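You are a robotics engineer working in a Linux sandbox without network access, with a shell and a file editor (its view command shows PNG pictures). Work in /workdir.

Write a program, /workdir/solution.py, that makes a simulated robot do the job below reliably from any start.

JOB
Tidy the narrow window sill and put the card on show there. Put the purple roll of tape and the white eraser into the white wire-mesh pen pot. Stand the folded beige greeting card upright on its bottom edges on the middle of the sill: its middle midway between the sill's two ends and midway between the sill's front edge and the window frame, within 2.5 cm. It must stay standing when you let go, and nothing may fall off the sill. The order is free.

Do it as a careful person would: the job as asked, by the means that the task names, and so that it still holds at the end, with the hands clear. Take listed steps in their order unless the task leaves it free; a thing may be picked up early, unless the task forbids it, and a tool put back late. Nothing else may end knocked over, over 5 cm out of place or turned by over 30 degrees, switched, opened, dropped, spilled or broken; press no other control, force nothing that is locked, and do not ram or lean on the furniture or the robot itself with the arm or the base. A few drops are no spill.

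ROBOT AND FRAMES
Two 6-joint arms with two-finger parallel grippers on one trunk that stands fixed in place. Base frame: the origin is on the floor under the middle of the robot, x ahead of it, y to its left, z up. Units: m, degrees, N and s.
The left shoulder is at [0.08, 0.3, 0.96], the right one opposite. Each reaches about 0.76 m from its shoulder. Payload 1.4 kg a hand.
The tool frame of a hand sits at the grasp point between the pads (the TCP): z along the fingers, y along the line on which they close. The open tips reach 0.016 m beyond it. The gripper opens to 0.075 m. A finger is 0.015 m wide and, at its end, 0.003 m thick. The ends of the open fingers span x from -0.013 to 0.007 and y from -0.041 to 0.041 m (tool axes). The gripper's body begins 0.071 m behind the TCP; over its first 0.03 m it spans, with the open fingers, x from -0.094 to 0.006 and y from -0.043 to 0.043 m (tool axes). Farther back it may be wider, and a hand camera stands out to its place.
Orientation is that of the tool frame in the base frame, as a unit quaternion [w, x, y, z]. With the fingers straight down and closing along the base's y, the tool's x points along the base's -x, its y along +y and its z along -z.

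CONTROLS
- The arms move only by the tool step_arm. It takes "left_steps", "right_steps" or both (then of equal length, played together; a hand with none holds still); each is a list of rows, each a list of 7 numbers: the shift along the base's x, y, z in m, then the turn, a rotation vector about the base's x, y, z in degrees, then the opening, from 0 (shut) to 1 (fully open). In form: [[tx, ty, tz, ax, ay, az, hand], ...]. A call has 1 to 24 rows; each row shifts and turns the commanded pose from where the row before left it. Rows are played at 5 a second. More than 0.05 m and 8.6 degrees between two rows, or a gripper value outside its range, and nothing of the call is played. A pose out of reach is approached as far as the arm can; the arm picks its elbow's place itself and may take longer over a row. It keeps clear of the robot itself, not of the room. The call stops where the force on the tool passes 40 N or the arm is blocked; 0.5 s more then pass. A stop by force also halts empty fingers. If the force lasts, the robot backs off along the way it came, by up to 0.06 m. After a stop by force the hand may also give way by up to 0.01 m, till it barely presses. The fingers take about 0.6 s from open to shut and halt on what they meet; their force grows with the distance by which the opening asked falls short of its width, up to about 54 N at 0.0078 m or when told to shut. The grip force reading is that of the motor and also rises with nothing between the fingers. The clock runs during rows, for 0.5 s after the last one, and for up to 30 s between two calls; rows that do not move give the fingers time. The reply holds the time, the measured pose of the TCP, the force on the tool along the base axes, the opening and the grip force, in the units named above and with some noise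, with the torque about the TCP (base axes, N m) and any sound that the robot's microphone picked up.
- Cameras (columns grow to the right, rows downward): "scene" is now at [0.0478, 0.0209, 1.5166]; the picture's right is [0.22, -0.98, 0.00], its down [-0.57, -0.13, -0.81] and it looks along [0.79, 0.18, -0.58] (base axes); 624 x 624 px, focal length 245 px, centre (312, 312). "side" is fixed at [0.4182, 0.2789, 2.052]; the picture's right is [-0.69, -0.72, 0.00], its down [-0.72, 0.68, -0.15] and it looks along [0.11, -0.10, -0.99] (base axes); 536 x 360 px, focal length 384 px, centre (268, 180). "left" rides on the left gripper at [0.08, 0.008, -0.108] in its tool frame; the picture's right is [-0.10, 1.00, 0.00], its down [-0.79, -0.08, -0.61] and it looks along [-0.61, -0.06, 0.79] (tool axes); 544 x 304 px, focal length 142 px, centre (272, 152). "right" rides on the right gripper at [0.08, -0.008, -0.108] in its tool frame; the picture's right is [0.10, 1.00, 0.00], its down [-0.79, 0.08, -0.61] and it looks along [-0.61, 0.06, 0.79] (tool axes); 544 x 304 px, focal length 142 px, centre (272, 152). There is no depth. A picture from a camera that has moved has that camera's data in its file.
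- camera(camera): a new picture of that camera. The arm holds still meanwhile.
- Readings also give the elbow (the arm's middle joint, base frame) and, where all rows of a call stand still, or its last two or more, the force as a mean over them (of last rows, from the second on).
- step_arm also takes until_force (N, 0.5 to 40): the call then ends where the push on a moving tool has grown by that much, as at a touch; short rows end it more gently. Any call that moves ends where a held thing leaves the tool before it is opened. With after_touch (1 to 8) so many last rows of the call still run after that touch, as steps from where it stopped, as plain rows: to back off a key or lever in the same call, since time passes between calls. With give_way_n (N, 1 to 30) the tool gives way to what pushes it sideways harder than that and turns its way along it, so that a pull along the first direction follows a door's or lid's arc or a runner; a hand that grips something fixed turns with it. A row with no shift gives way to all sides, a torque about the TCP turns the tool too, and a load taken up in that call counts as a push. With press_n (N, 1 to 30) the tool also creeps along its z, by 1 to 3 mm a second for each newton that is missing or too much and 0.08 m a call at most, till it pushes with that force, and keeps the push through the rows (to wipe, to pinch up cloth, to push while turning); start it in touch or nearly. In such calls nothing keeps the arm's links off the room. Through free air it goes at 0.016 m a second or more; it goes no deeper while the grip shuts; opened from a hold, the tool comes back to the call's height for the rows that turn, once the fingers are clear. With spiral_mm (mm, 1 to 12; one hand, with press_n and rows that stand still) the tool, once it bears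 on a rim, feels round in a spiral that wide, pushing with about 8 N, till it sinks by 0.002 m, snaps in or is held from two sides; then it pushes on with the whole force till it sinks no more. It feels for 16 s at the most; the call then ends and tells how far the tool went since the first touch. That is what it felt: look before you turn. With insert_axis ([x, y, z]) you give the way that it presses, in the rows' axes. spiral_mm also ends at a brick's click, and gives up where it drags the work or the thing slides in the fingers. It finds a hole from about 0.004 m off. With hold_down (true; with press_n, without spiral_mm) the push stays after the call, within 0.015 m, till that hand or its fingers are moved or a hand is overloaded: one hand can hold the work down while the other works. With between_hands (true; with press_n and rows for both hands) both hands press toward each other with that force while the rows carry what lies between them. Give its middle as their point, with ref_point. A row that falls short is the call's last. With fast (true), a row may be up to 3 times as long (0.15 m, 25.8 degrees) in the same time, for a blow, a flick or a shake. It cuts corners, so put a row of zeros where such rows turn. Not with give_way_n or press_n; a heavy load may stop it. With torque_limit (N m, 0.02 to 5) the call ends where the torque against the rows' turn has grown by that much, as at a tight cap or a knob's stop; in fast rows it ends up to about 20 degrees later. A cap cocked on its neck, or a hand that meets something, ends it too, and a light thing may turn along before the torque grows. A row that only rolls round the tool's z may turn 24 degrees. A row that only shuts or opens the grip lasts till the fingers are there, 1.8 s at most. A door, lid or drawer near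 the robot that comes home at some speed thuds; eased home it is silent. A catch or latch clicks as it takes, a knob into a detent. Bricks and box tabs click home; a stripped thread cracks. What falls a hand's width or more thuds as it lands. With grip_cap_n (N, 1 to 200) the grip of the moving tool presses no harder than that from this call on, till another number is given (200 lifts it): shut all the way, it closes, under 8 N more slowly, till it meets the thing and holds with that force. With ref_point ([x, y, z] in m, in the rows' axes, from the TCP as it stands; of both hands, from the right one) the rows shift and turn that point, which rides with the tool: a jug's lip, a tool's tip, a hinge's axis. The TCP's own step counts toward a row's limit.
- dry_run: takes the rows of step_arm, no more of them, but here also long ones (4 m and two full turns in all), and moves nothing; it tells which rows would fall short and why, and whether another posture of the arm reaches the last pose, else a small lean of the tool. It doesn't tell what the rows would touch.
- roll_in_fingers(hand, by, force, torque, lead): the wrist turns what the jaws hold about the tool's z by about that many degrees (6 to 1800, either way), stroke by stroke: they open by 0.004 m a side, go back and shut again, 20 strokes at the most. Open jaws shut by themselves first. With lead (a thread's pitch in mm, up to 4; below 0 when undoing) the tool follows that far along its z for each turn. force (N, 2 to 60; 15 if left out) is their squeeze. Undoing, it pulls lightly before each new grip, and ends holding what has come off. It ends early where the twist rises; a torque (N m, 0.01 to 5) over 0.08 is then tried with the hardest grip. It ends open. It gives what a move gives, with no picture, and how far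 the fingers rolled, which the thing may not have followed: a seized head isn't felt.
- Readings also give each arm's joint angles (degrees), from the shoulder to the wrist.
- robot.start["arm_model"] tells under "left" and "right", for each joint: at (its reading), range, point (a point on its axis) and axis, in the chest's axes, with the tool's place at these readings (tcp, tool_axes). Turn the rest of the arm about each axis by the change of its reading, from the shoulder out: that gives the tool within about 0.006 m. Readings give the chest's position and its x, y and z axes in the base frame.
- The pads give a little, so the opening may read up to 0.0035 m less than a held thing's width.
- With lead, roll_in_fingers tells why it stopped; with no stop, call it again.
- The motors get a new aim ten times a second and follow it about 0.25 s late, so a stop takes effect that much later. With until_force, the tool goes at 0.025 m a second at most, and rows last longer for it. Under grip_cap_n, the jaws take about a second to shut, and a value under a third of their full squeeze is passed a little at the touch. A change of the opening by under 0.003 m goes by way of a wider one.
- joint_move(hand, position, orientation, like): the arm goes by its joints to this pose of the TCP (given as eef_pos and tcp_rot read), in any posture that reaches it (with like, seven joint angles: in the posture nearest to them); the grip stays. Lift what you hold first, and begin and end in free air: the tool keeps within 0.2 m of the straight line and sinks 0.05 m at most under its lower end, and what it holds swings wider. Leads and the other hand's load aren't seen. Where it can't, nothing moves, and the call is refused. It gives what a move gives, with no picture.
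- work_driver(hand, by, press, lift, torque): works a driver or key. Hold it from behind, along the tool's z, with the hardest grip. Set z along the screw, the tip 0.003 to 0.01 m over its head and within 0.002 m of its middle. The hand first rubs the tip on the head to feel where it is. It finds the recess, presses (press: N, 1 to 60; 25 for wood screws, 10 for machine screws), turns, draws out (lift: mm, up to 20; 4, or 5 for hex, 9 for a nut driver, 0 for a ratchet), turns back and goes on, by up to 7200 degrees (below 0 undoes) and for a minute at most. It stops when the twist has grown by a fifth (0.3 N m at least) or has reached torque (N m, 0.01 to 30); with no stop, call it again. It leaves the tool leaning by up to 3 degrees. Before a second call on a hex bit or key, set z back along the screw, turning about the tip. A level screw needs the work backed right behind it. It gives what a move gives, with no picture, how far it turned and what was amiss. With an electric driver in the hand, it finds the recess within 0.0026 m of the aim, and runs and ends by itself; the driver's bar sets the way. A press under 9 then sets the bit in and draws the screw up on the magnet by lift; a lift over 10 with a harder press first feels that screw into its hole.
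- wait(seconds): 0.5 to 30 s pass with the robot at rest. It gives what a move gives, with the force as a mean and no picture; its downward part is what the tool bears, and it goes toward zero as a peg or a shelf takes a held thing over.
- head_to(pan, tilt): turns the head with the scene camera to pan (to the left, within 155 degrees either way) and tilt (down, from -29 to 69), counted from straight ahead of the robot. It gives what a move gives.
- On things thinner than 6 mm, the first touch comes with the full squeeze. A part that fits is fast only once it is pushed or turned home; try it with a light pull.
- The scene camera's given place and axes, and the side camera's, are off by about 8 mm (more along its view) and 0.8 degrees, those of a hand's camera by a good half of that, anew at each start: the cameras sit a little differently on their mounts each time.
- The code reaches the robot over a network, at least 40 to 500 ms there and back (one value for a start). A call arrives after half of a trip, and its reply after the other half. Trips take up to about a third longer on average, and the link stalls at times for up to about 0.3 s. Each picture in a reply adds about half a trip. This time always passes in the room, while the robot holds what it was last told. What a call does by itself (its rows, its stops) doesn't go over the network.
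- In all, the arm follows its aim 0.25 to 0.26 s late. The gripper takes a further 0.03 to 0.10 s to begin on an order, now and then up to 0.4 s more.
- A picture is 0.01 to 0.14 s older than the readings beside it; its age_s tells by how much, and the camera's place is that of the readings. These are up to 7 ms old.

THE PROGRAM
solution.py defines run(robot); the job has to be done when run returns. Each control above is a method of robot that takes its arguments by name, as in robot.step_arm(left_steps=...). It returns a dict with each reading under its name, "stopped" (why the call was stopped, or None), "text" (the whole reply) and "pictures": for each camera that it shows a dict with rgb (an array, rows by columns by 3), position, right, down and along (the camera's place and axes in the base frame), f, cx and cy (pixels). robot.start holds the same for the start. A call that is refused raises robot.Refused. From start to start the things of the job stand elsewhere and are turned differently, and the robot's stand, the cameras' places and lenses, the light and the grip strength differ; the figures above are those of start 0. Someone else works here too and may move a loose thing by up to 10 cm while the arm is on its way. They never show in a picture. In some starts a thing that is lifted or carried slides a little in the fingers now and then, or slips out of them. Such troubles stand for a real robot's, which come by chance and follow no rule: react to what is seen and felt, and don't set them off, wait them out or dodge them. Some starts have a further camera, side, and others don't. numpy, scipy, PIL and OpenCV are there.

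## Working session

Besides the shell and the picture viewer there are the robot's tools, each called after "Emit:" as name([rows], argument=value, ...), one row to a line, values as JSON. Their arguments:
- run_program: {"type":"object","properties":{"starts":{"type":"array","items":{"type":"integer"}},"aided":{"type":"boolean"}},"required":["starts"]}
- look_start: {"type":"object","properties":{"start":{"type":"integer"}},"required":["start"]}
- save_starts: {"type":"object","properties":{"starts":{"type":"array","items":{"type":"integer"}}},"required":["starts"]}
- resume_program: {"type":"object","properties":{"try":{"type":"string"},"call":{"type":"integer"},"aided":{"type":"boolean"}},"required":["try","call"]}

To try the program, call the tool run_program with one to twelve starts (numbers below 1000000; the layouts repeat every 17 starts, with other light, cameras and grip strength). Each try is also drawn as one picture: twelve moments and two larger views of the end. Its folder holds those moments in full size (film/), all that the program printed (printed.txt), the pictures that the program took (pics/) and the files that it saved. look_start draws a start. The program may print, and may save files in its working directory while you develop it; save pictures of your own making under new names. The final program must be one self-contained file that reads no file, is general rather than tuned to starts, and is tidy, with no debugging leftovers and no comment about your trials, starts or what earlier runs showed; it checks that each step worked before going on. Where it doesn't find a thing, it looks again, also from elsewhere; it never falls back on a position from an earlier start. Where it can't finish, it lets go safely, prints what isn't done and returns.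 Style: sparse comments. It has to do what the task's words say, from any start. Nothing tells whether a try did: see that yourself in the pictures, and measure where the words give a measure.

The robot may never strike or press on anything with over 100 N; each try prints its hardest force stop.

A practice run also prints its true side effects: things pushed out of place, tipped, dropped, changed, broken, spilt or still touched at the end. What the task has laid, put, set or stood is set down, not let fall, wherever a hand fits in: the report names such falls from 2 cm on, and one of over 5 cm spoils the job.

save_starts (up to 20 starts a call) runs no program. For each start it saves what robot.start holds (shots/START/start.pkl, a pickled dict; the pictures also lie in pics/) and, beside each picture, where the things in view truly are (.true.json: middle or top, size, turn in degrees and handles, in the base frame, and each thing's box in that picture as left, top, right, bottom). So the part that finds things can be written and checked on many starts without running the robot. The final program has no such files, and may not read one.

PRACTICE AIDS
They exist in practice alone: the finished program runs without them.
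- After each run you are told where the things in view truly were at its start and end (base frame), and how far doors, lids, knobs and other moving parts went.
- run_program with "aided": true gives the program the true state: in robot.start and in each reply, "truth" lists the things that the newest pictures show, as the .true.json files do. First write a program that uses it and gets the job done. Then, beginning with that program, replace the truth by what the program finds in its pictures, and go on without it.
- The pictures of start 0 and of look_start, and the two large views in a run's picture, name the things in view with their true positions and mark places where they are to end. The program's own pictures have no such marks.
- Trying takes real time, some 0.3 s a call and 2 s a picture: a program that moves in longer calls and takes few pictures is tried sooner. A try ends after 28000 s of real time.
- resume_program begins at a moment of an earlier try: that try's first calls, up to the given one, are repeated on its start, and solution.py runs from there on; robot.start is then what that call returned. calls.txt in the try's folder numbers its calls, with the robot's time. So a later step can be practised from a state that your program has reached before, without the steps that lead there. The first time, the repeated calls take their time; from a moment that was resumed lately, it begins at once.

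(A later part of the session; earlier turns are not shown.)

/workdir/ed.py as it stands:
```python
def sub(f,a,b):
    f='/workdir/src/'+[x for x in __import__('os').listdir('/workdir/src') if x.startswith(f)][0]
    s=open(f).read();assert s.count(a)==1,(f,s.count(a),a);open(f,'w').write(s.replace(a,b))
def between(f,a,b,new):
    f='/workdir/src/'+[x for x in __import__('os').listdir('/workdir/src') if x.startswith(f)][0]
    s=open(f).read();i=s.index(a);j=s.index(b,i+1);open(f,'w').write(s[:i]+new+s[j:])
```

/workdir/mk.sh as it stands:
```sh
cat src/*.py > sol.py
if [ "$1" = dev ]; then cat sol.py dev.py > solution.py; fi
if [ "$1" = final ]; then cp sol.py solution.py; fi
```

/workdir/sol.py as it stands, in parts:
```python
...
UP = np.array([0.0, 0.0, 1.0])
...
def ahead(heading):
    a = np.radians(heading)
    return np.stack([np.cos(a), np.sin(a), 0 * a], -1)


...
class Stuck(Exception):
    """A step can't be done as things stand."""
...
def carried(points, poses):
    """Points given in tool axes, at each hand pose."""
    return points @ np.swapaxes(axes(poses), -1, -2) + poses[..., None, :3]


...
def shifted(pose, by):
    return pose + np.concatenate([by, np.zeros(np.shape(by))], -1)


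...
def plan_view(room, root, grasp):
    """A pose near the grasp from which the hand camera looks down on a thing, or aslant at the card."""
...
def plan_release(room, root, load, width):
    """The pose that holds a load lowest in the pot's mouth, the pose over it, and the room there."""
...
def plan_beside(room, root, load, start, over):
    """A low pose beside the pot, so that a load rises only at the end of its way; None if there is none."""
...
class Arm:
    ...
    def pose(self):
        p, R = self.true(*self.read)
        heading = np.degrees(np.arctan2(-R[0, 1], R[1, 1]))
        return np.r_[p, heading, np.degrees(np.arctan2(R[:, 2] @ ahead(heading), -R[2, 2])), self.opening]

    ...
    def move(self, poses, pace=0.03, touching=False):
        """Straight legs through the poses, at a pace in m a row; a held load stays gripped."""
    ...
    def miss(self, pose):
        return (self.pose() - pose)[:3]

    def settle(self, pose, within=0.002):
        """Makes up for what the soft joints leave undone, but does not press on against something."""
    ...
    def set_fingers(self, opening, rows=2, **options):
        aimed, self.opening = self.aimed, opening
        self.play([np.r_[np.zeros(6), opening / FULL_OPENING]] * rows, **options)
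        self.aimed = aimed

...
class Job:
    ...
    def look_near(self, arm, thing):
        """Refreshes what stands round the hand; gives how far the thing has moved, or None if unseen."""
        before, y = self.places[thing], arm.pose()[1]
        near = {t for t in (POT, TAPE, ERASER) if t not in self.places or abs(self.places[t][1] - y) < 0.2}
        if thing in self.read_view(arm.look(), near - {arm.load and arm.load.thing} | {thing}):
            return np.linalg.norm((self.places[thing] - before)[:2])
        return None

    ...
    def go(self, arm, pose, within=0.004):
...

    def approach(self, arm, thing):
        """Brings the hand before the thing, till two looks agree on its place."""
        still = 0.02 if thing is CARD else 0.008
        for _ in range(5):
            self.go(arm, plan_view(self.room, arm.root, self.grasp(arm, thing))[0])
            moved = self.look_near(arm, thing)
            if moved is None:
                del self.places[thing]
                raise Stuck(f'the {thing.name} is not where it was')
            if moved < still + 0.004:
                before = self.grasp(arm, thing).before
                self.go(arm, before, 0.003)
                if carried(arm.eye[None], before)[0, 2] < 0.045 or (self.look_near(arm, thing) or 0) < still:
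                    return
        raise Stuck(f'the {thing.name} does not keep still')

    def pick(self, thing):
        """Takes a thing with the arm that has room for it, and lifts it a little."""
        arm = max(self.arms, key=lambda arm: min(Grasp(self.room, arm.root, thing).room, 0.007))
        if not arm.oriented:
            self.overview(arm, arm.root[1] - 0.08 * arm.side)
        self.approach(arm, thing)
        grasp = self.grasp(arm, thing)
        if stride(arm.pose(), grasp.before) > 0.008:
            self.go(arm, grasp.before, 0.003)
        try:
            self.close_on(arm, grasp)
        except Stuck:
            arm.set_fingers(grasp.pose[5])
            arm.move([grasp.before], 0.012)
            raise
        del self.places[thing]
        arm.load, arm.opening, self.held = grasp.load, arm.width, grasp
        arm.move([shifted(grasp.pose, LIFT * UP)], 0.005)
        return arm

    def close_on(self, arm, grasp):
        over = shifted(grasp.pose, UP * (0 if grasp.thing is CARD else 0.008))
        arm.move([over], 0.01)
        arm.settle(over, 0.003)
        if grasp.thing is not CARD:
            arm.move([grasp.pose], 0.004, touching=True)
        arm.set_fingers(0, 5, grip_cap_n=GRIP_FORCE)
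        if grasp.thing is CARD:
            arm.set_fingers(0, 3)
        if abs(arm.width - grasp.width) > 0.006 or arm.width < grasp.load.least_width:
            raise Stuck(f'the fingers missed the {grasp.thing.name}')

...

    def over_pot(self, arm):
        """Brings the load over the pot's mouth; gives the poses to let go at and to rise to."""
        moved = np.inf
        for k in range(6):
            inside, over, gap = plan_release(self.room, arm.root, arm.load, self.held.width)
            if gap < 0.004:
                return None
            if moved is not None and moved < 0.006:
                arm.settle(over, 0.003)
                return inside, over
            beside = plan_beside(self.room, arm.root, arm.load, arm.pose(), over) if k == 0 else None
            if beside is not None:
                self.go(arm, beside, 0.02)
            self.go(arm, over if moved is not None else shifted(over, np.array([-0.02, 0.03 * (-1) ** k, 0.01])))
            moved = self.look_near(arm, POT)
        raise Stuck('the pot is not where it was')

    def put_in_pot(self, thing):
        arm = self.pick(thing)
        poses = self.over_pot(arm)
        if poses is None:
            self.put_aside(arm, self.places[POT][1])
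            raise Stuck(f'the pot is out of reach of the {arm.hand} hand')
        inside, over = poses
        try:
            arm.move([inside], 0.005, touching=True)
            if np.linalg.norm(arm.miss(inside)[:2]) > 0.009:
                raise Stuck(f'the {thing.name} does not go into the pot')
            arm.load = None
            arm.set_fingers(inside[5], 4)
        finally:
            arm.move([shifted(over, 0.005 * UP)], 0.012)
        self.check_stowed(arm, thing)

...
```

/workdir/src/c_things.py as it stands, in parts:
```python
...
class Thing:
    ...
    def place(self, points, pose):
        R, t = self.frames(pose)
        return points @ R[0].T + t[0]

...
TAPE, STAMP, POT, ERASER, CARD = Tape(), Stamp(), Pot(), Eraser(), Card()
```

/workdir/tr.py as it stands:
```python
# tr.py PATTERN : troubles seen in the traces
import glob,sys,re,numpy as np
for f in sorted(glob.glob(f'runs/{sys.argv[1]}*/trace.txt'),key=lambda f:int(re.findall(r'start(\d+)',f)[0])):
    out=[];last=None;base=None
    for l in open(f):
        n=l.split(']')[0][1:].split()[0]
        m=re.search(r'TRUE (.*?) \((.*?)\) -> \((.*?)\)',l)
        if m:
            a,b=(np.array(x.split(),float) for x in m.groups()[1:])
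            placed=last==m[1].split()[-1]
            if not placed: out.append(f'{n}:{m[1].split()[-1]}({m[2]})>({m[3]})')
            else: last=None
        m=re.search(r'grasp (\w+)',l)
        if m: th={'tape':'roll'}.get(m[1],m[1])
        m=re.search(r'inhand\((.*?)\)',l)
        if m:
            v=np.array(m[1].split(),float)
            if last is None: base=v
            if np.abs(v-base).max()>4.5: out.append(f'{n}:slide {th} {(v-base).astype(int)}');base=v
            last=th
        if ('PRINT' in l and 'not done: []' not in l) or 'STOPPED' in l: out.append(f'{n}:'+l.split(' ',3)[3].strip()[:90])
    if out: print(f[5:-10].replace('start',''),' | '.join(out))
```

```bash
cd /workdir && cat > e.py <<'E'
from ed import *
between('h',"    def approach(","    def pick(",'''    def approach(self, arm, thing):
        """Brings the hand before the thing, till two looks agree on its place."""
        still = 0.025 if thing is CARD else 0.008
        for _ in range(5):
            self.go(arm, plan_view(self.room, arm.root, self.grasp(arm, thing))[0])
            moved = self.look_near(arm, thing)
            if moved is None:
                del self.places[thing]
                raise Stuck(f'the {thing.name} is not where it was')
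            if moved < 0.012:
                grasp = self.grasp(arm, thing)
                self.go(arm, grasp.before, 0.003)
                if carried(arm.eye[None], grasp.before)[0, 2] < 0.045:
                    return
                if (self.look_near(arm, thing) or 0) < still:
                    if thing is CARD:
                        # Seen edge on, a panel does not show how far off it is.
                        way = ahead(grasp.pose[3])
                        self.places[CARD] -= way * ((self.places[CARD] - grasp.place) @ way)
                    return
        raise Stuck(f'the {thing.name} does not keep still')

''')
sub('h',"""            arm.set_fingers(grasp.pose[5])
            arm.move([grasp.before], 0.012)
            raise
""","""            arm.set_fingers(grasp.pose[5])
            arm.move([shifted(grasp.pose, UP * (0 if thing is CARD else 0.02)), grasp.before], 0.012)
            raise
""")
sub('h',"""            arm.move([grasp.pose], 0.004, touching=True)
        arm.set_fingers(0, 5""","""            arm.move([grasp.pose], 0.004, touching=True)
            if arm.miss(grasp.pose)[2] > 0.008:
                raise Stuck(f'a finger came down on the {grasp.thing.name}')
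        arm.set_fingers(0, 5""")
between('h',"    def over_pot(","    def put_in_pot(",'''    def over_pot(self, arm):
        """Brings the load over the pot's mouth; gives the poses to let go at and to rise to."""
        moved = np.inf
        for k in range(7):
            inside, over, gap = plan_release(self.room, arm.root, arm.load, self.held.width)
            if gap < 0.004:
                return None
            if k > 1 and moved is not None and moved < 0.005 and np.linalg.norm(arm.miss(over)) < 0.009:
                arm.settle(over, 0.003)
                return inside, over
            beside = plan_beside(self.room, arm.root, arm.load, arm.pose(), over) if k == 0 else None
            if beside is not None:
                self.go(arm, beside, 0.02)
            self.go(arm, over if moved is not None else shifted(over, np.array([-0.02, 0.03 * (-1) ** k, 0.01])))
            moved = self.look_near(arm, POT)
        raise Stuck('the pot is not where it was')

''')
E
python e.py && sh mk.sh dev && python tplan.py 2>&1 | cut -c1-170
```

```text
== 0
  tape L [0.04 0.05 0.  ] room 15.1 [ 0.017  0.    47.5    0.062] view 26 [ 0.09  0.   45.  ] rel 13.9 [ 0.121  0.    50.   ] 0.0 0.3
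  eras L [0.05 0.28 0.03] room 16.1 [ 0.016  2.    40.     0.062] view 24 [ 0.07  2.   40.  ] rel 14.4 [ 0.127  0.    50.   ] 0.0 0.3
  card L [ 0.03 -0.15  0.  ] room 16.7 [  0.105 -57.821  70.      0.044] view 21 [  0.1  -14.46  55.  ] rel 20.0 [  0.105 -57.821  70.   ] 0.0 0.0
== 1
  tape L [ 0.04 -0.01  0.  ] room 15.0 [ 0.016  0.    57.5    0.062] view 33 [ 0.12  0.   55.  ] rel 13.4 [ 0.12  0.   55.  ] 0.0 0.4
  eras L [0.02 0.14 1.08] room 14.0 [ 0.015 44.    45.     0.062] view 29 [ 0.07 33.   40.  ] rel 11.4 [ 0.119  0.    45.   ] 0.0 0.3
  card L [-0.03 -0.2   0.  ] room 21.0 [  0.105 -57.821  65.      0.032] view 47 [  0.1  -14.46  55.  ] rel 20.0 [  0.105 -57.821  65.   ] 0.0 0.0
== 2
  tape L [0.02 0.   0.  ] room 15.1 [ 0.017  0.    47.5    0.062] view 22 [ 0.07  0.   40.  ] rel 13.7 [ 0.121  0.    45.   ] 0.0 0.4
  eras L [ 0.03  0.08 -0.31] room 18.1 [  0.016 -18.     35.      0.062] view 43 [  0.07 -18.    35.  ] rel 12.9 [ 0.124  0.    40.   ] 0.0 0.4
  card L [ 0.01 -0.29  0.  ] room 21.5 [  0.105 -57.821  80.      0.044] view 28 [  0.12 -28.91  60.  ] rel 20.0 [  0.105 -57.821  80.   ] 0.0 0.0
== 3
  tape L [ 0.01 -0.05  0.  ] room 15.1 [ 0.017  0.    45.     0.062] view 32 [ 0.09  0.   45.  ] rel 13.8 [ 0.121  0.    45.   ] 0.0 0.4
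  eras L [ 0.04  0.17 -0.72] room 13.5 [  0.016 -29.     40.      0.05 ] view 23 [  0.07 -21.75  40.  ] rel 12.9 [ 0.123  0.    45.   ] 0.0 0.3
  card L [ 0.02 -0.22  0.  ] room 22.7 [  0.105 -57.821  70.      0.044] view 39 [  0.1  -28.91  55.  ] rel 20.0 [  0.105 -57.821  70.   ] 0.0 0.0
== 4
  tape L [-0.   -0.02  0.  ] room 15.0 [ 0.018  0.    37.5    0.062] view 31 [ 0.07  0.   40.  ] rel 13.9 [ 0.122  0.    40.   ] 0.0 0.5
  eras L [0.01 0.07 0.12] room 14.0 [ 0.016  7.    30.     0.062] view 35 [ 0.07  7.   30.  ] rel 11.4 [ 0.12  0.   30.  ] 0.0 0.4
  card L [ 0.02 -0.26  0.  ] room 22.7 [  0.105 -57.821  75.      0.044] view 21 [  0.1  -28.91  55.  ] rel 20.0 [  0.105 -57.821  75.   ] 0.0 0.0
== 5
  tape L [-0.01  0.07  0.  ] room 15.0 [ 0.018  0.    37.5    0.062] view 37 [ 0.07  0.   35.  ] rel 14.1 [ 0.121  0.    50.   ] 0.0 0.3
  eras L [ 0.06  0.21 -0.98] room 11.6 [  0.015 -50.     45.      0.04 ] view 31 [  0.07 -37.5   40.  ] rel 11.4 [ 0.119  0.    45.   ] 0.1 0.4
  card L [-0.02 -0.08  0.  ] room 21.0 [  0.105 -57.821  65.      0.032] view 47 [  0.1  -14.46  55.  ] rel 20.0 [  0.105 -57.821  65.   ] 0.0 0.0
== 6
  tape L [0.06 0.16 0.  ] room 13.7 [ 0.018  0.    42.5    0.062] view 35 [ 0.07  0.   40.  ] rel 13.8 [ 0.121  0.    45.   ] 0.1 0.3
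  eras L [-0.02  0.25  0.07] room 18.9 [ 0.016  4.    30.     0.062] view 42 [ 0.07  4.   30.  ] rel 12.5 [ 0.127  0.    45.   ] 0.0 0.3
  card L [ 0.02 -0.16  0.  ] room 18.0 [  0.105 -57.821  65.      0.032] view 45 [  0.1  -28.91  55.  ] rel 20.0 [  0.105 -57.821  65.   ] 0.0 0.0
== 7
  tape L [-0.01  0.15  0.  ] room 15.0 [ 0.018  0.    37.5    0.062] view 37 [ 0.07  0.   35.  ] rel 13.9 [ 0.122  0.    40.   ] 0.0 0.3
  eras L [ 0.04  0.21 -1.54] room 11.5 [ 0.016  2.    35.     0.075] view 40 [ 0.07  2.   35.  ] rel 13.9 [ 0.124  0.    35.   ] 0.0 0.3
  card L [-0.01 -0.26  0.  ] room 21.0 [  0.105 -57.821  65.      0.032] view 45 [  0.1  -28.91  55.  ] rel 20.0 [  0.105 -57.821  65.   ] 0.0 0.0
== 8
  tape L [-0.03  0.08  0.  ] room 15.0 [ 0.018  0.    37.5    0.062] view 37 [ 0.07  0.   35.  ] rel 11.0 [ 0.116  0.    60.   ] 0.0 0.2
  eras L [ 0.01  0.16 -1.15] room 13.4 [  0.016 -54.     40.      0.062] view 27 [  0.07 -40.5   40.  ] rel 11.1 [ 0.126  0.    60.   ] 0.0 0.2
  card L [-0.01 -0.23  0.  ] room 13.6 [  0.105 -57.821  65.      0.032] view 24 [  0.1  -14.46  55.  ] rel 20.0 [  0.105 -57.821  65.   ] 0.0 0.0
== 9
  tape L [0.06 0.18 0.  ] room 15.0 [ 0.018  0.    42.5    0.062] view 36 [ 0.07  0.   40.  ] rel 13.9 [ 0.121  0.    45.   ] 0.0 0.4
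  eras L [ 0.03  0.26 -1.05] room 10.9 [ 0.015 34.    50.     0.075] view 34 [ 0.06 34.   40.  ] rel 13.9 [ 0.123  0.    50.   ] 0.1 0.4
  card L [-0.02 -0.18  0.  ] room 21.0 [  0.105 -57.821  65.      0.032] view 47 [  0.1  -14.46  55.  ] rel 20.0 [  0.105 -57.821  65.   ] 0.0 0.0
== 10
  tape L [-0.    0.12  0.  ] room 15.0 [ 0.018  0.    37.5    0.062] view 37 [ 0.07  0.   35.  ] rel 13.9 [ 0.122  0.    40.   ] 0.0 0.4
  eras L [-0.02  0.33  1.06] room 17.5 [ 0.016 61.    35.     0.062] view 43 [ 0.07 61.   35.  ] rel 12.9 [ 0.124  0.    40.   ] 0.0 0.3
  card L [-0.03 -0.21  0.  ] room 21.0 [  0.105 -57.821  65.      0.032] view 47 [  0.1  -14.46  55.  ] rel 20.0 [  0.105 -57.821  65.   ] 0.0 0.0
== 11
  tape L [0.06 0.01 0.  ] room 10.2 [ 0.014 -5.    67.5    0.062] view 28 [ 0.11 -5.   55.  ] rel 13.2 [ 0.119  0.    55.   ] 0.2 0.5
  eras L [-0.02  0.14  0.26] room 18.9 [ 0.016 15.    35.     0.062] view 38 [ 0.07 15.   35.  ] rel 12.5 [ 0.127  0.    50.   ] 0.0 0.3
  card L [-0.03 -0.12  0.  ] room 21.0 [  0.105 -57.821  65.      0.032] view 47 [  0.1  -14.46  55.  ] rel 20.0 [  0.105 -57.821  65.   ] 0.0 0.0
== 12
  tape L [-0.03  0.11  0.  ] room 15.0 [ 0.018  0.    37.5    0.062] view 37 [ 0.07  0.   35.  ] rel 13.6 [ 0.122  0.    40.   ] 0.0 0.4
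  eras L [-0.01  0.24  1.08] room 17.7 [ 0.016 56.    40.     0.062] view 39 [ 0.07 42.   40.  ] rel 11.4 [ 0.12  0.   40.  ] 0.0 0.3
  card L [ 0.02 -0.14  0.  ] room 21.0 [  0.105 -57.821  65.      0.032] view 31 [  0.1  -14.46  55.  ] rel 20.0 [  0.105 -57.821  65.   ] 0.0 0.0
== 13
  tape L [0.02 0.09 0.  ] room 13.2 [  0.018 -15.     37.5     0.062] view 36 [  0.07 -15.    40.  ] rel 13.9 [ 0.122  0.    40.   ] 0.0 0.4
  eras L [0.02 0.16 0.24] room 18.9 [ 0.016 14.    30.     0.062] view 27 [ 0.07 14.   30.  ] rel 14.4 [ 0.128  0.    40.   ] 0.0 0.4
  card L [ 0.01 -0.27  0.  ] room 22.7 [  0.105 -57.821  75.      0.044] view 34 [  0.1  -28.91  55.  ] rel 20.0 [  0.105 -57.821  75.   ] 0.0 0.0
== 14
  tape L [ 0.03 -0.12  0.  ] room 15.0 [  0.015 -15.     62.5     0.062] view 34 [  0.11 -15.    60.  ] rel 12.9 [ 0.119  0.    55.   ] 0.0 0.4
  eras L [ 0.01  0.04 -1.13] room 14.2 [  0.015 -65.     45.      0.062] view 39 [  0.07 -48.75  40.  ] rel 11.4 [ 0.119  0.    45.   ] 0.0 0.3
   card L none -126.3 0.0
  card R [-0.03 -0.47  0.  ] room 21.0 [  0.105 -57.821  65.      0.032] view 47 [  0.1  -14.46  55.  ] rel 11.8 [  0.105 -17.821  65.   ] 0.0 0.0
== 15
  tape L [0.06 0.15 0.  ] room 14.0 [ 0.018  0.    40.     0.062] view 36 [ 0.07  0.   40.  ] rel 13.9 [ 0.122  0.    40.   ] 0.0 0.4
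  eras L [-0.05  0.22  1.5 ] room 13.5 [  0.016 -76.     35.      0.062] view 38 [  0.07 -57.    35.  ] rel 11.4 [ 0.12  7.5  35.  ] 0.0 0.4
  card L [ 0.02 -0.14  0.  ] room 21.0 [  0.105 -57.821  65.      0.032] view 35 [  0.1  -14.46  55.  ] rel 20.0 [  0.105 -57.821  65.   ] 0.0 0.0
== 16
  tape L [-0.03 -0.02  0.  ] room 15.0 [ 0.018  0.    37.5    0.062] view 36 [ 0.07  0.   40.  ] rel 13.9 [ 0.121  0.    45.   ] 0.0 0.3
  eras L [ 0.    0.18 -1.38] room 11.5 [ 0.016 11.    35.     0.075] view 40 [ 0.07 11.   35.  ] rel 13.6 [ 0.123  0.    45.   ] 0.0 0.4
  card L [ 0.   -0.18  0.  ] room 21.0 [  0.105 -57.821  65.      0.032] view 47 [  0.1  -14.46  55.  ] rel 20.0 [  0.105 -57.821  65.   ] 0.0 0.0
```

```bash
cd /workdir && python -c "
from ed import *
sub('f','tall * 5e-4','tall * 1e-3')" && sh mk.sh dev
```

```text
(no output)
```

Emit:
run_program(starts=[24,25,26,27,28,29,30,31,32,33,20,21], aided=true)

```text
start 24: the program ran to its end; ended at 128 s after 66 calls; force stops 0; side effects: none; picture: runs/008_start24/film.png
truly, at the start (base frame, m): washi tape roll middle [0.489, 0.203, 0.96], turned 114.0 degrees; pen pot middle [0.53, 0.408, 0.999], turned 2.0 degrees; eraser middle [0.541, 0.257, 0.956], turned -88.0 degrees; greeting card middle [0.489, -0.215, 1.024], turned 90.0 degrees; window sill top [0.5, 0.05, 0.95], turned -90.0 degrees; rubber stamp middle [0.5, 0.597, 0.989], turned 90.0 degrees
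truly, at the end (base frame, m): washi tape roll middle [0.53, 0.408, 0.964], turned 114.0 degrees; pen pot middle [0.53, 0.408, 0.999], turned 2.0 degrees; eraser middle [0.531, 0.409, 0.98], turned -90.0 degrees; greeting card middle [0.501, 0.049, 1.024], turned 91.0 degrees; window sill top [0.5, 0.05, 0.95], turned -90.0 degrees; rubber stamp middle [0.5, 0.597, 0.989], turned 90.0 degrees
truly, parts that move: window handle turns from 0 (shut) to 90 (open) degrees: 0 at the start, 0 to 0 on the way, 0 at the end
not done: []

start 25: the program ran to its end; ended at 137 s after 73 calls; force stops 0; side effects: none; picture: runs/008_start25/film.png
truly, at the start (base frame, m): washi tape roll middle [0.571, 0.18, 0.96], turned 81.0 degrees; pen pot middle [0.626, 0.535, 0.999], turned -33.0 degrees; eraser middle [0.607, 0.261, 0.956], turned -66.0 degrees; greeting card middle [0.59, -0.134, 1.024], turned 90.0 degrees; window sill top [0.6, 0.1, 0.95], turned -90.0 degrees; rubber stamp middle [0.6, 0.691, 0.989], turned 90.0 degrees
truly, at the end (base frame, m): washi tape roll middle [0.625, 0.537, 0.964], turned 96.0 degrees; pen pot middle [0.626, 0.535, 0.999], turned -33.0 degrees; eraser middle [0.626, 0.537, 0.98], turned 22.0 degrees; greeting card middle [0.6, 0.1, 1.024], turned 90.0 degrees; window sill top [0.6, 0.1, 0.95], turned -90.0 degrees
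truly, parts that move: window handle turns from 0 (shut) to 90 (open) degrees: 0 at the start, 0 to 0 on the way, 0 at the end
not done: []

start 26: the program ran to its end; ended at 118 s after 69 calls; force stops 0; side effects: none; picture: runs/008_start26/film.png
truly, at the start (base frame, m): washi tape roll middle [0.608, 0.226, 0.96], turned -130.0 degrees; pen pot middle [0.586, 0.399, 0.999], turned 177.0 degrees; eraser middle [0.576, 0.312, 0.956], turned 120.0 degrees; greeting card middle [0.533, -0.13, 1.024], turned 90.0 degrees; window sill top [0.55, 0.05, 0.95], turned -90.0 degrees; rubber stamp middle [0.55, 0.616, 0.989], turned 90.0 degrees
truly, at the end (base frame, m): washi tape roll middle [0.584, 0.394, 0.964], turned -126.0 degrees; pen pot middle [0.586, 0.399, 0.999], turned 177.0 degrees; eraser middle [0.588, 0.399, 0.98], turned 95.0 degrees; greeting card middle [0.55, 0.053, 1.024], turned 91.0 degrees; window sill top [0.55, 0.05, 0.95], turned -90.0 degrees; rubber stamp middle [0.55, 0.616, 0.989], turned 90.0 degrees
truly, parts that move: window handle turns from 0 (shut) to 90 (open) degrees: 0 at the start, 0 to 0 on the way, 0 at the end
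not done: []

start 27: the program ran to its end; ended at 114 s after 62 calls; force stops 0; side effects: none; picture: runs/008_start27/film.png
truly, at the start (base frame, m): washi tape roll middle [0.498, 0.217, 0.96], turned -152.0 degrees; pen pot middle [0.497, 0.529, 0.999], turned -153.0 degrees; eraser middle [0.478, 0.43, 0.956], turned -119.0 degrees; greeting card middle [0.468, -0.108, 1.024], turned 90.0 degrees; window sill top [0.5, 0.1, 0.95], turned -90.0 degrees
truly, at the end (base frame, m): washi tape roll middle [0.498, 0.529, 0.964], turned -144.0 degrees; pen pot middle [0.497, 0.529, 0.999], turned -153.0 degrees; eraser middle [0.498, 0.53, 0.98], turned -173.0 degrees; greeting card middle [0.5, 0.103, 1.024], turned 91.0 degrees; window sill top [0.5, 0.1, 0.95], turned -90.0 degrees; rubber stamp middle [0.5, 0.697, 0.989], turned 90.0 degrees
truly, parts that move: window handle turns from 0 (shut) to 90 (open) degrees: 0 at the start, 0 to 0 on the way, 0 at the end
not done: []

start 28: the program ran to its end; ended at 130 s after 70 calls; force stops 0; side effects: none; picture: runs/008_start28/film.png
truly, at the start (base frame, m): washi tape roll middle [0.659, 0.058, 0.96], turned 74.0 degrees; pen pot middle [0.625, 0.383, 0.999], turned 80.0 degrees; eraser middle [0.579, 0.185, 0.956], turned -165.0 degrees; greeting card middle [0.572, -0.074, 1.024], turned 90.0 degrees; window sill top [0.6, 0.05, 0.95], turned -90.0 degrees; rubber stamp middle [0.6, 0.505, 0.989], turned 90.0 degrees
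truly, at the end (base frame, m): washi tape roll middle [0.621, 0.383, 0.964], turned 87.0 degrees; pen pot middle [0.625, 0.383, 0.999], turned 80.0 degrees; eraser middle [0.629, 0.381, 0.98], turned -169.0 degrees; greeting card middle [0.597, 0.053, 1.024], turned 91.0 degrees; window sill top [0.6, 0.05, 0.95], turned -90.0 degrees; rubber stamp middle [0.6, 0.505, 0.989], turned 90.0 degrees
truly, parts that move: window handle turns from 0 (shut) to 90 (open) degrees: 0 at the start, 0 to 0 on the way, 0 at the end
not done: []

start 29: the program ran to its end; ended at 116 s after 71 calls; force stops 0; side effects: none; picture: runs/008_start29/film.png
truly, at the start (base frame, m): washi tape roll middle [0.52, 0.108, 0.96], turned -155.0 degrees; pen pot middle [0.576, 0.35, 0.999], turned -127.0 degrees; eraser middle [0.536, 0.243, 0.956], turned -118.0 degrees; greeting card middle [0.571, -0.141, 1.024], turned 90.0 degrees; window sill top [0.55, 0.0, 0.95], turned -90.0 degrees; rubber stamp middle [0.55, 0.542, 0.989], turned 90.0 degrees
truly, at the end (base frame, m): washi tape roll middle [0.575, 0.352, 0.964], turned -154.0 degrees; pen pot middle [0.576, 0.35, 0.999], turned -127.0 degrees; eraser middle [0.585, 0.357, 0.983], turned 28.0 degrees; greeting card middle [0.55, 0.001, 1.024], turned 91.0 degrees; window sill top [0.55, 0.0, 0.95], turned -90.0 degrees; rubber stamp middle [0.55, 0.542, 0.989], turned 90.0 degrees
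truly, parts that move: window handle turns from 0 (shut) to 90 (open) degrees: 0 at the start, 0 to 0 on the way, 0 at the end
not done: []

start 30: the program ran to its end; ended at 121 s after 67 calls; force stops 0; side effects: none; picture: runs/008_start30/film.png
truly, at the start (base frame, m): washi tape roll middle [0.571, 0.143, 0.96], turned -92.0 degrees; pen pot middle [0.557, 0.383, 0.999], turned -67.0 degrees; eraser middle [0.574, 0.206, 0.956], turned -166.0 degrees; greeting card middle [0.559, -0.224, 1.024], turned 90.0 degrees; window sill top [0.55, 0.05, 0.95], turned -90.0 degrees; rubber stamp middle [0.55, 0.548, 0.989], turned 90.0 degrees
truly, at the end (base frame, m): washi tape roll middle [0.556, 0.385, 0.964], turned -72.0 degrees; pen pot middle [0.557, 0.383, 0.999], turned -66.0 degrees; eraser middle [0.558, 0.385, 0.98], turned -179.0 degrees; greeting card middle [0.553, 0.051, 1.024], turned 91.0 degrees; window sill top [0.55, 0.05, 0.95], turned -90.0 degrees; rubber stamp middle [0.55, 0.548, 0.989], turned 90.0 degrees
truly, parts that move: window handle turns from 0 (shut) to 90 (open) degrees: 0 at the start, 0 to 0 on the way, 0 at the end
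not done: []

start 31: the program ran to its end; ended at 290 s after 149 calls; force stops 0; side effects: stamp was pushed out of place; picture: runs/008_start31/film.png
truly, at the start (base frame, m): washi tape roll middle [0.582, -0.123, 0.96], turned -23.0 degrees; pen pot middle [0.562, 0.223, 0.999], turned -64.0 degrees; eraser middle [0.557, 0.038, 0.956], turned 115.0 degrees; greeting card middle [0.519, -0.473, 1.024], turned 90.0 degrees; window sill top [0.55, 0.0, 0.95], turned -90.0 degrees; rubber stamp middle [0.55, 0.343, 0.989], turned 90.0 degrees
truly, at the end (base frame, m): washi tape roll middle [0.558, 0.248, 0.964], turned -17.0 degrees; pen pot middle [0.563, 0.248, 0.999], turned -73.0 degrees; eraser middle [0.567, 0.248, 1.057], turned 170.0 degrees; greeting card middle [0.553, 0.0, 1.024], turned 90.0 degrees; window sill top [0.55, 0.0, 0.95], turned -90.0 degrees; rubber stamp middle [0.561, 0.249, 1.013], turned 74.0 degrees
truly, parts that move: window handle turns from 0 (shut) to 90 (open) degrees: 0 at the start, 0 to 0 on the way, 0 at the end
the eraser lies beside the pot
not done: []

start 32: the program ran to its end; ended at 145 s after 67 calls; force stops 0; side effects: none; picture: runs/008_start32/film.png
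truly, at the start (base frame, m): washi tape roll middle [0.606, 0.146, 0.96], turned -79.0 degrees; pen pot middle [0.529, 0.435, 0.999], turned -35.0 degrees; eraser middle [0.503, 0.221, 0.956], turned -94.0 degrees; greeting card middle [0.566, -0.14, 1.024], turned 90.0 degrees; window sill top [0.55, 0.0, 0.95], turned -90.0 degrees; rubber stamp middle [0.55, 0.535, 0.989], turned 90.0 degrees
truly, at the end (base frame, m): washi tape roll middle [0.528, 0.435, 0.964], turned -80.0 degrees; pen pot middle [0.529, 0.435, 0.999], turned -35.0 degrees; eraser middle [0.531, 0.438, 0.98], turned -3.0 degrees; greeting card middle [0.555, -0.005, 1.024], turned 91.0 degrees; window sill top [0.55, 0.0, 0.95], turned -90.0 degrees; rubber stamp middle [0.55, 0.535, 0.989], turned 90.0 degrees
truly, parts that move: window handle turns from 0 (shut) to 90 (open) degrees: 0 at the start, 0 to 0 on the way, 0 at the end
not done: []

start 33: the program ran to its end; ended at 121 s after 65 calls; force stops 0; side effects: none; picture: runs/008_start33/film.png
truly, at the start (base frame, m): washi tape roll middle [0.575, 0.085, 0.96], turned -127.0 degrees; pen pot middle [0.581, 0.432, 0.999], turned 35.0 degrees; eraser middle [0.602, 0.285, 0.956], turned 101.0 degrees; greeting card middle [0.603, -0.078, 1.024], turned 90.0 degrees; window sill top [0.6, 0.1, 0.95], turned -90.0 degrees; rubber stamp middle [0.6, 0.554, 0.989], turned 90.0 degrees
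truly, at the end (base frame, m): washi tape roll middle [0.582, 0.43, 0.964], turned -131.0 degrees; pen pot middle [0.581, 0.432, 0.999], turned 35.0 degrees; eraser middle [0.581, 0.43, 0.98], turned 91.0 degrees; greeting card middle [0.602, 0.097, 1.024], turned 91.0 degrees; window sill top [0.6, 0.1, 0.95], turned -90.0 degrees; rubber stamp middle [0.6, 0.554, 0.989], turned 90.0 degrees
truly, parts that move: window handle turns from 0 (shut) to 90 (open) degrees: 0 at the start, 0 to 0 on the way, 0 at the end
not done: []

start 20: the program ran to its end; ended at 115 s after 71 calls; force stops 0; side effects: none; picture: runs/008_start20/film.png
truly, at the start (base frame, m): washi tape roll middle [0.559, 0.003, 0.96], turned -5.0 degrees; pen pot middle [0.591, 0.338, 0.999], turned -22.0 degrees; eraser middle [0.594, 0.217, 0.956], turned 139.0 degrees; greeting card middle [0.567, -0.171, 1.024], turned 90.0 degrees; window sill top [0.55, 0.05, 0.95], turned -90.0 degrees; rubber stamp middle [0.55, 0.509, 0.989], turned 90.0 degrees
truly, at the end (base frame, m): washi tape roll middle [0.593, 0.341, 0.964], turned -7.0 degrees; pen pot middle [0.591, 0.338, 0.999], turned -22.0 degrees; eraser middle [0.593, 0.338, 0.98], turned 177.0 degrees; greeting card middle [0.556, 0.049, 1.024], turned 90.0 degrees; window sill top [0.55, 0.05, 0.95], turned -90.0 degrees; rubber stamp middle [0.55, 0.509, 0.989], turned 90.0 degrees
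truly, parts that move: window handle turns from 0 (shut) to 90 (open) degrees: 0 at the start, 0 to 0 on the way, 0 at the end
not done: []

start 21: the program ran to its end; ended at 119 s after 67 calls; force stops 0; side effects: none; picture: runs/008_start21/film.png
truly, at the start (base frame, m): washi tape roll middle [0.498, -0.022, 0.96], turned -74.0 degrees; pen pot middle [0.484, 0.235, 0.999], turned -176.0 degrees; eraser middle [0.51, 0.074, 0.956], turned -173.0 degrees; greeting card middle [0.521, -0.26, 1.024], turned 90.0 degrees; window sill top [0.5, 0.0, 0.95], turned -90.0 degrees; rubber stamp middle [0.5, 0.36, 0.989], turned 90.0 degrees
truly, at the end (base frame, m): washi tape roll middle [0.485, 0.236, 0.964], turned -75.0 degrees; pen pot middle [0.484, 0.235, 0.999], turned -176.0 degrees; eraser middle [0.483, 0.236, 0.98], turned 180.0 degrees; greeting card middle [0.5, 0.002, 1.024], turned 90.0 degrees; window sill top [0.5, 0.0, 0.95], turned -90.0 degrees; rubber stamp middle [0.5, 0.36, 0.989], turned 90.0 degrees
truly, parts that move: window handle turns from 0 (shut) to 90 (open) degrees: 0 at the start, 0 to 0 on the way, 0 at the end
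not done: []
```

```bash
cd /workdir && python tr.py 008; grep -v "locate" runs/008_start31/trace.txt | cut -c1-190 | head -130
```

```text
008_20 57:card(17 -221 74)>(21 -219 74)
008_21 53:card(21 -260 74)>(24 -258 74)
008_24 51:card(-11 -265 74)>(-8 -264 74)
008_25 36:slide eraser [3 5 1] | 64:slide card [0 6 2]
008_26 25:slide roll [-1 -5  1] | 55:card(-17 -180 74)>(-14 -178 74)
008_27 18:slide roll [-3  5 -2] | 20:slide roll [ 5 -4  2]
008_28 46:slide eraser [ 4 -5 -1] | 56:card(-28 -124 74)>(-25 -122 74)
008_29 58:card(21 -141 74)>(25 -138 75)
008_30 53:card(9 -274 74)>(14 -271 75)
008_31 22:roll(32 -123 10)>(31 -126 10) | 25:slide roll [ 1 -7 -1] | 27:slide roll [-1  5  1] | 43:stamp(0 343 39)>(-2 342 47) | 44:stamp(-2 342 47)>(4 226 159) | 44:slide eraser [ -15  120 -114] | 46:stamp(4 226 159)>(5 223 170) | 47:stamp(5 223 170)>(4 223 160) | 48:stamp(4 223 160)>(3 222 143) | 48:slide eraser [ 3  2 17] | 49:stamp(3 222 143)>(11 223 63) | 51:the eraser lies beside the pot | 60:slide eraser [  2 189 103] | 62:slide eraser [-1 -5 -1] | 85:card(-31 -473 74)>(-28 -471 75) | 90:slide card [ 0  5 -3] | 114:slide card [ -8   2 -23] | 115:slide card [ 5  0 21] | 119:slide card [ 0 -3  5] | 123:roll(10 222 14)>(10 245 14) | 123:pot(12 223 49)>(14 245 49) | 123:eraser(17 224 107)>(18 245 107) | 123:stamp(11 223 63)>(13 245 63) | 124:roll(10 245 14)>(8 248 14) | 124:pot(14 245 49)>(13 248 49) | 124:eraser(18 245 107)>(17 248 107) | 124:stamp(13 245 63)>(11 249 63)
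008_32 35:eraser(-47 221 6)>(-44 215 6) | 37:slide eraser [ 5  7 -1] | 54:card(16 -140 74)>(20 -137 74)
008_33 51:card(3 -178 74)>(7 -176 75)
[1 2] move l (250 420 840)(20 0)(75) miss (-1.2 -1.0 -1.4) (-0.1 -0.2) 
[2 4] move r (250 -420 840)(-20 0)(75) miss (-0.3 -0.3 -2.0) (-0.0 -0.4) 
[4 6]   find stamp None 0.00 LOW 
[4 6]   find card (-35 -471)(-2) 1.08  err(-4 2)(-2)
[4 6]   find pen pot (14 223)(0) 0.42  err(2 0)(0)
[4 6]   find tape roll (33 -122)(0) 0.95  err(1 1)(0)
[4 6]   find eraser (1 346)(-90) 0.66  err(-6 308)(-25)
[5 13] move l (-241 328 135)(0 30)(75) miss (4.0 0.9 -1.4) (0.1 -0.1) 
[6 16] move l (-237 329 134)(0 30)(75) (-130 228 150)(0 30)(75) miss (0.0 2.9 2.8) (-0.2 0.1) 
[7 16] look left (-119 224 141)(2 27)(75) eye z 201
[7 16]   find pen pot (12 222)(0) 0.44  err(0 -1)(0)
[7 16]   find tape roll (31 -121)(0) 0.78  err(-1 2)(0)
[7 16]   find eraser (1 345)(-90) 0.61  err(-6 307)(-25)
[7 16] grasp tape roll (27 -121 15)(-10 62)(62) room 15
[8 21] move l (-119 224 141)(2 27)(62) (-51 -107 115)(-10 60)(62) miss (4.7 -0.8 3.1) (0.3 0.2) 
[9 22] move l (-51 -107 115)(-10 60)(62) miss (-1.7 0.1 -7.9) (-0.4 -0.7) 
[10 23] move l (-51 -107 115)(-10 60)(62) miss (-0.6 0.5 8.2) (0.2 0.6) 
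[11 24] move l (-51 -107 115)(-10 60)(62) miss (0.2 0.7 -5.2) (-0.0 -0.3) 
[12 25] move l (-51 -107 115)(-10 60)(62) miss (0.9 -1.6 3.3) (-0.2 0.2) 
[13 25] look left (-42 -111 117)(-10 60)(62) eye z 106
[13 25]   find tape roll (33 -132)(0) 0.79  err(1 -9)(0)
[13 25] grasp tape roll (29 -131 15)(-10 62)(62) room 15
[14 29] move l (-42 -111 117)(-10 60)(62) (15 -128 58)(-10 62)(62) miss (0.2 -1.5 3.4) (0.0 0.7) 
[15 30] move l (15 -128 58)(-10 62)(62) miss (0.1 1.7 -2.3) (0.2 -0.2) 
[15 30] grasp tape roll (29 -131 15)(-10 62)(62) room 15
[16 31] move l (29 -131 23)(-10 62)(62) miss (-2.2 1.4 -4.5) (-0.1 -1.1) 
[17 32] move l (29 -131 23)(-10 62)(62) miss (1.1 -1.6 4.3) (0.0 0.5) 
[18 33] move l (29 -131 23)(-10 62)(62) miss (1.3 -0.4 -6.4) (-0.1 0.0) 
[19 34] move l (29 -131 23)(-10 62)(62) miss (-1.2 -1.1 4.8) (-0.1 0.0) 
[20 36] move l (29 -131 23)(-10 62)(62) miss (0.6 0.7 -1.6) (0.1 -0.1) 
[21 37] move l (29 -131 15)(-10 62)(62) miss (0.3 -0.3 -0.6) (-0.0 0.0) 
[22 40] TRUE washi tape roll (32 -123 10) -> (31 -126 10) yaw -22.0 {'tilt': 0, 'foot_top_z': [0.95, 0.97]}
[22 40] fingers 0 w 40.6 22.1 (29 -131 15)(-10 62)(0)
[23 41] move l (29 -131 27)(-10 62)(62) miss (0.0 -0.1 2.7) (-0.0 0.3) w 40.6 inhand(-2 6 0)
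[24 46] move l (29 -131 29)(-10 63)(54) (20 102 33)(0 55)(54) miss (-0.2 0.9 -4.0) (-0.2 -0.6) w 40.6 inhand(2 2 -1)
[25 51] move l (20 103 119)(0 55)(54) (9 222 138)(0 55)(54) miss (2.1 0.6 1.5) (0.2 -0.2) w 40.6 inhand(-1 -1 -1)
[26 51] look left (11 221 139)(0 55)(41) eye z 139
[26 51]   find pen pot (11 222)(0) 0.44  err(-1 -1)(0)
[26 51]   find eraser (52 388)(28) 0.27  err(45 350)(-87)
[27 53] move l (11 221 139)(0 55)(54) (8 222 138)(0 55)(54) miss (2.7 -0.4 2.4) (0.1 0.2) w 40.6 inhand(-2 4 -0)
[28 53] look left (11 223 140)(0 55)(41) eye z 139
[28 53]   find pen pot (11 221)(0) 0.44  err(-1 -2)(0)
[28 53]   find eraser (53 384)(28) 0.27  err(46 347)(-87)
[29 56] move l (8 221 138)(0 55)(54) miss (-1.1 0.2 0.1) (0.0 0.1) w 40.6 inhand(-3 2 -0)
[30 57] move l (8 221 119)(0 55)(54) miss (-0.1 -0.7 -0.3) (-0.1 0.4) w 40.6 inhand(-2 2 0)
[31 59] TRUE washi tape roll (31 -126 10) -> (10 222 14) yaw -12.0 {'tilt': 0, 'foot_top_z': [0.954, 0.974]}
[31 59] heard: thud
[31 59] fingers 54 w 53.7 0.0 (8 220 119)(-0 55)(54)
[32 60] move l (8 221 143)(0 55)(54) miss (1.6 -0.6 1.2) (-0.2 0.7) 
[33 60] look left (7 221 145)(-0 56)(54) eye z 143
[33 60]   find pen pot (9 222)(0) 0.45  err(-3 -1)(0)
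[33 60]   find tape roll None 0.00 LOW 
[33 60] grasp eraser (42 379 15)(28 45)(62) room 14
[34 66] move l (7 221 160)(-0 56)(62) (20 367 105)(-0 56)(62) (20 367 65)(28 40)(62) miss (1.5 0.5 -1.1) (-0.3 -0.2) 
[35 66] look left (26 369 67)(28 40)(62) eye z 100
[35 66]   find pen pot (14 225)(0) 0.16 LOW err(2 2)(0)
[35 66]   find eraser (2 346)(-90) 0.34  err(-5 308)(-25)
[35 66] grasp eraser (-2 346 16)(0 30)(75) room 11
[36 70] move l (26 369 67)(28 40)(75) (-27 346 66)(0 30)(75) miss (1.0 1.0 0.3) (0.4 0.0) 
[37 70] look left (-28 344 67)(0 30)(75) eye z 122
[37 70]   find pen pot (12 226)(0) 0.48  err(-0 3)(0)
[37 70]   find eraser (1 344)(90) 0.41  err(-6 306)(-25)
[37 70] grasp eraser (-3 344 16)(-0 30)(75) room 11
[38 72] move l (-28 344 67)(0 30)(75) (-17 344 59)(-0 30)(75) miss (-1.2 -0.6 0.5) (-0.3 -0.2) 
[39 72] look left (-19 345 61)(-0 30)(75) eye z 116
[39 72]   find pen pot (12 224)(0) 0.40  err(-0 1)(0)
[39 72]   find eraser (-0 344)(90) 0.33  err(-7 306)(-25)
[39 72] grasp eraser (-4 344 16)(-0 30)(75) room 11
[40 75] move l (-4 344 24)(-0 30)(75) miss (1.5 -0.6 1.0) (-0.0 0.0) 
[41 77] move l (-4 344 16)(-0 30)(75) miss (0.7 0.4 0.9) (0.2 -0.1) 
[42 79] fingers 0 w 61.5 20.7 (-3 344 17)(-0 30)(0)
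[43 81] TRUE rubber stamp (0 343 39) -> (-2 342 47) yaw 90.0 {'tilt': 0, 'foot_top_z': [0.957, 1.036], 'handles': [[0.548, 0.342, 1.019]]}
[43 81] move l (-4 344 28)(-0 30)(75) miss (-1.0 0.4 -3.2) (0.0 -0.1) w 61.5 inhand(8 -306 -9)
[44 86] TRUE rubber stamp (-2 342 47) -> (4 226 159) yaw 90.0 {'tilt': 5, 'foot_top_z': [1.068, 1.149], 'handles': [[0.552, 0.226, 1.13]]}
[44 86] move l (-5 344 138)(0 35)(74) (7 224 138)(0 35)(74) miss (2.8 0.9 1.0) (-0.3 -0.0) w 61.5 inhand(-7 -186 -123)
[45 86] look left (6 225 136)(-0 35)(62) eye z 181
[45 86]   find pen pot (13 221)(0) 0.44  err(1 -2)(0)
[46 89] TRUE rubber stamp (4 226 159) -> (5 223 170) yaw 90.0 {'tilt': 11, 'foot_top_z': [1.079, 1.162], 'handles': [[0.551, 0.223, 1.142]]}
[46 89] move l (6 225 136)(-0 35)(74) (7 221 138)(0 40)(74) miss (-0.7 -0.0 -0.1) (0.2 -0.8) w 61.5 inhand(-5 -183 -122)
[47 89] TRUE rubber stamp (5 223 170) -> (4 223 160) yaw 90.0 {'tilt': 9, 'foot_top_z': [1.068, 1.151], 'handles': [[0.55, 0.223, 1.131]]}
[47 89] look left (6 222 139)(0 39)(62) eye z 173
[47 89]   find pen pot (11 222)(0) 0.40  err(-1 -1)(0)
[48 92] TRUE rubber stamp (4 223 160) -> (3 222 143) yaw 90.0 {'tilt': 10, 'foot_top_z': [1.052, 1.134], 'handles': [[0.549, 0.222, 1.114]]}
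[48 92] move l (5 222 124)(0 40)(74) miss (0.2 -0.6 -1.7) (0.2 0.1) w 61.5 inhand(-4 -184 -106)
[49 93] TRUE rubber stamp (3 222 143) -> (11 223 63) yaw 84.0 {'tilt': 0, 'foot_top_z': [0.974, 1.052], 'handles': [[0.561, 0.223, 1.035]]}
[49 93] fingers 74 w 74.5 0.0 (6 222 123)(0 41)(74)
[50 95] move l (5 222 143)(0 40)(74) miss (2.1 -0.7 2.2) (-0.0 1.2) 
[51 95] look left (6 221 146)(0 41)(74) eye z 176
[51 95]   find pen pot (12 223)(0) 0.35  err(-0 0)(0)
[51 95]   find eraser (8 38)(-65) 0.63  err(1 0)(0)
[51 95] PRINT the eraser lies beside the pot
[51 95] grasp eraser (6 42 16)(-65 40)(62) room 19
[52 102] move l (6 221 161)(0 41)(62) (-4 64 106)(0 41)(62) (-4 64 66)(-65 40)(62) miss (1.2 0.2 0.2) (0.3 -0.5) 
[53 102] look left (-3 64 65)(-65 39)(62) eye z 100
[53 102]   find pen pot (-30 112)(0) 0.09 LOW err(-42 -111)(0)
[53 102]   find eraser (10 39)(-64) 0.55  err(3 1)(1)
[53 102] grasp eraser (9 42 16)(-64 40)(62) room 17
[54 104] move l (-3 64 65)(-65 39)(62) (3 54 59)(-64 40)(62) miss (0.6 1.3 -0.6) (-0.4 -0.1) 
[55 104] look left (5 54 58)(-65 40)(62) eye z 92
[55 104]   find pen pot (-25 102)(0) 0.07 LOW err(-37 -122)(0)
[55 104]   find eraser (10 35)(-66) 0.47  err(3 -3)(-1)
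[55 104] grasp eraser (8 38 16)(-66 40)(62) room 17
[56 107] move l (8 38 24)(-66 40)(62) miss (-0.3 -0.7 -7.6) (0.2 -0.4) 
[57 108] move l (8 38 24)(-66 40)(62) miss (-1.3 1.1 -0.3) (-0.1 -0.2) 
[58 109] move l (8 38 16)(-66 40)(62) miss (0.3 -0.9 6.3) (-0.3 0.5) 
[59 113] fingers 0 w 21.1 22.2 (8 37 20)(-66 41)(0)
[60 114] move l (8 38 28)(-66 40)(62) miss (0.8 -1.2 10.9) (-0.0 1.2) w 21.1 inhand(-2 5 -3)
[61 119] move l (9 37 39)(-66 41)(34) (21 103 31)(0 40)(34) miss (-0.7 0.5 -4.6) (-0.4 -0.9) w 20.9 inhand(-0 4 -3)
[62 124] move l (-5 104 116)(0 40)(34) (8 223 153)(0 40)(34) (8 223 138)(0 40)(34) miss (1.0 -0.3 -4.0) (0.5 -0.9) w 20.9 inhand(-3 0 -4)
[63 126] move l (8 223 138)(0 40)(34) miss (0.1 -0.2 3.3) (-0.4 0.5) w 20.9 inhand(-4 0 -5)
[64 126] look left (6 222 142)(-0 41)(21) eye z 173
[64 126]   find pen pot (12 223)(0) 0.35  err(-0 0)(0)
[65 128] move l (6 222 142)(-0 41)(34) (8 223 138)(0 40)(34) miss (-0.6 0.5 2.0) (0.1 0.3) w 20.9 inhand(-2 1 -4)
[66 128] look left (6 224 141)(0 40)(21) eye z 173
[66 128]   find pen pot (12 223)(0) 0.35  err(-0 -0)(0)
[67 130] move l (8 223 138)(0 40)(34) miss (1.0 0.3 -1.5) (-0.1 -0.1) w 20.9 inhand(-1 1 -5)
[68 132] move l (8 223 120)(0 40)(34) miss (2.5 -0.6 3.5) (-0.1 0.5) w 20.9 inhand(-1 2 -6)
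[69 134] TRUE eraser (7 38 6) -> (17 224 107) yaw 179.0 {'tilt': 21, 'foot_top_z': [1.04, 1.073]}
[69 134] fingers 34 w 33.8 0.0 (9 222 122)(-0 40)(34)
[70 135] move l (8 223 143)(0 40)(34) miss (3.8 -2.2 0.6) (-0.2 0.3) 
[71 135] look left (11 222 144)(0 40)(34) eye z 177
[71 135]   find pen pot (11 222)(0) 0.27  err(-1 -1)(0)
[71 135]   find eraser (2 176)(-0) 0.03 LOW err(-15 -48)(1)
[72 139] move l (11 222 144)(0 40)(75) (-223 311 136)(0 30)(75) miss (0.4 1.9 5.1) (0.0 0.9) 
[73 142] move l (-293 411 -104)(20 0)(75) miss (0.9 0.8 -2.4) (-0.3 -0.7) 
[74 145] move r (-241 -312 135)(0 30)(75) miss (6.1 -2.6 0.2) (0.1 0.1) 
[75 148] move r (-234 -315 135)(0 30)(75) (-130 -212 150)(0 30)(75) miss (-2.1 0.3 0.2) (-0.1 0.0) 
[76 148] look right (-123 -218 153)(4 33)(75) eye z 194
[76 148]   find pen pot (24 94)(0) 0.14 LOW err(12 -129)(0)
[76 148] grasp card (-54 -448 105)(-60 65)(32) room 21
```

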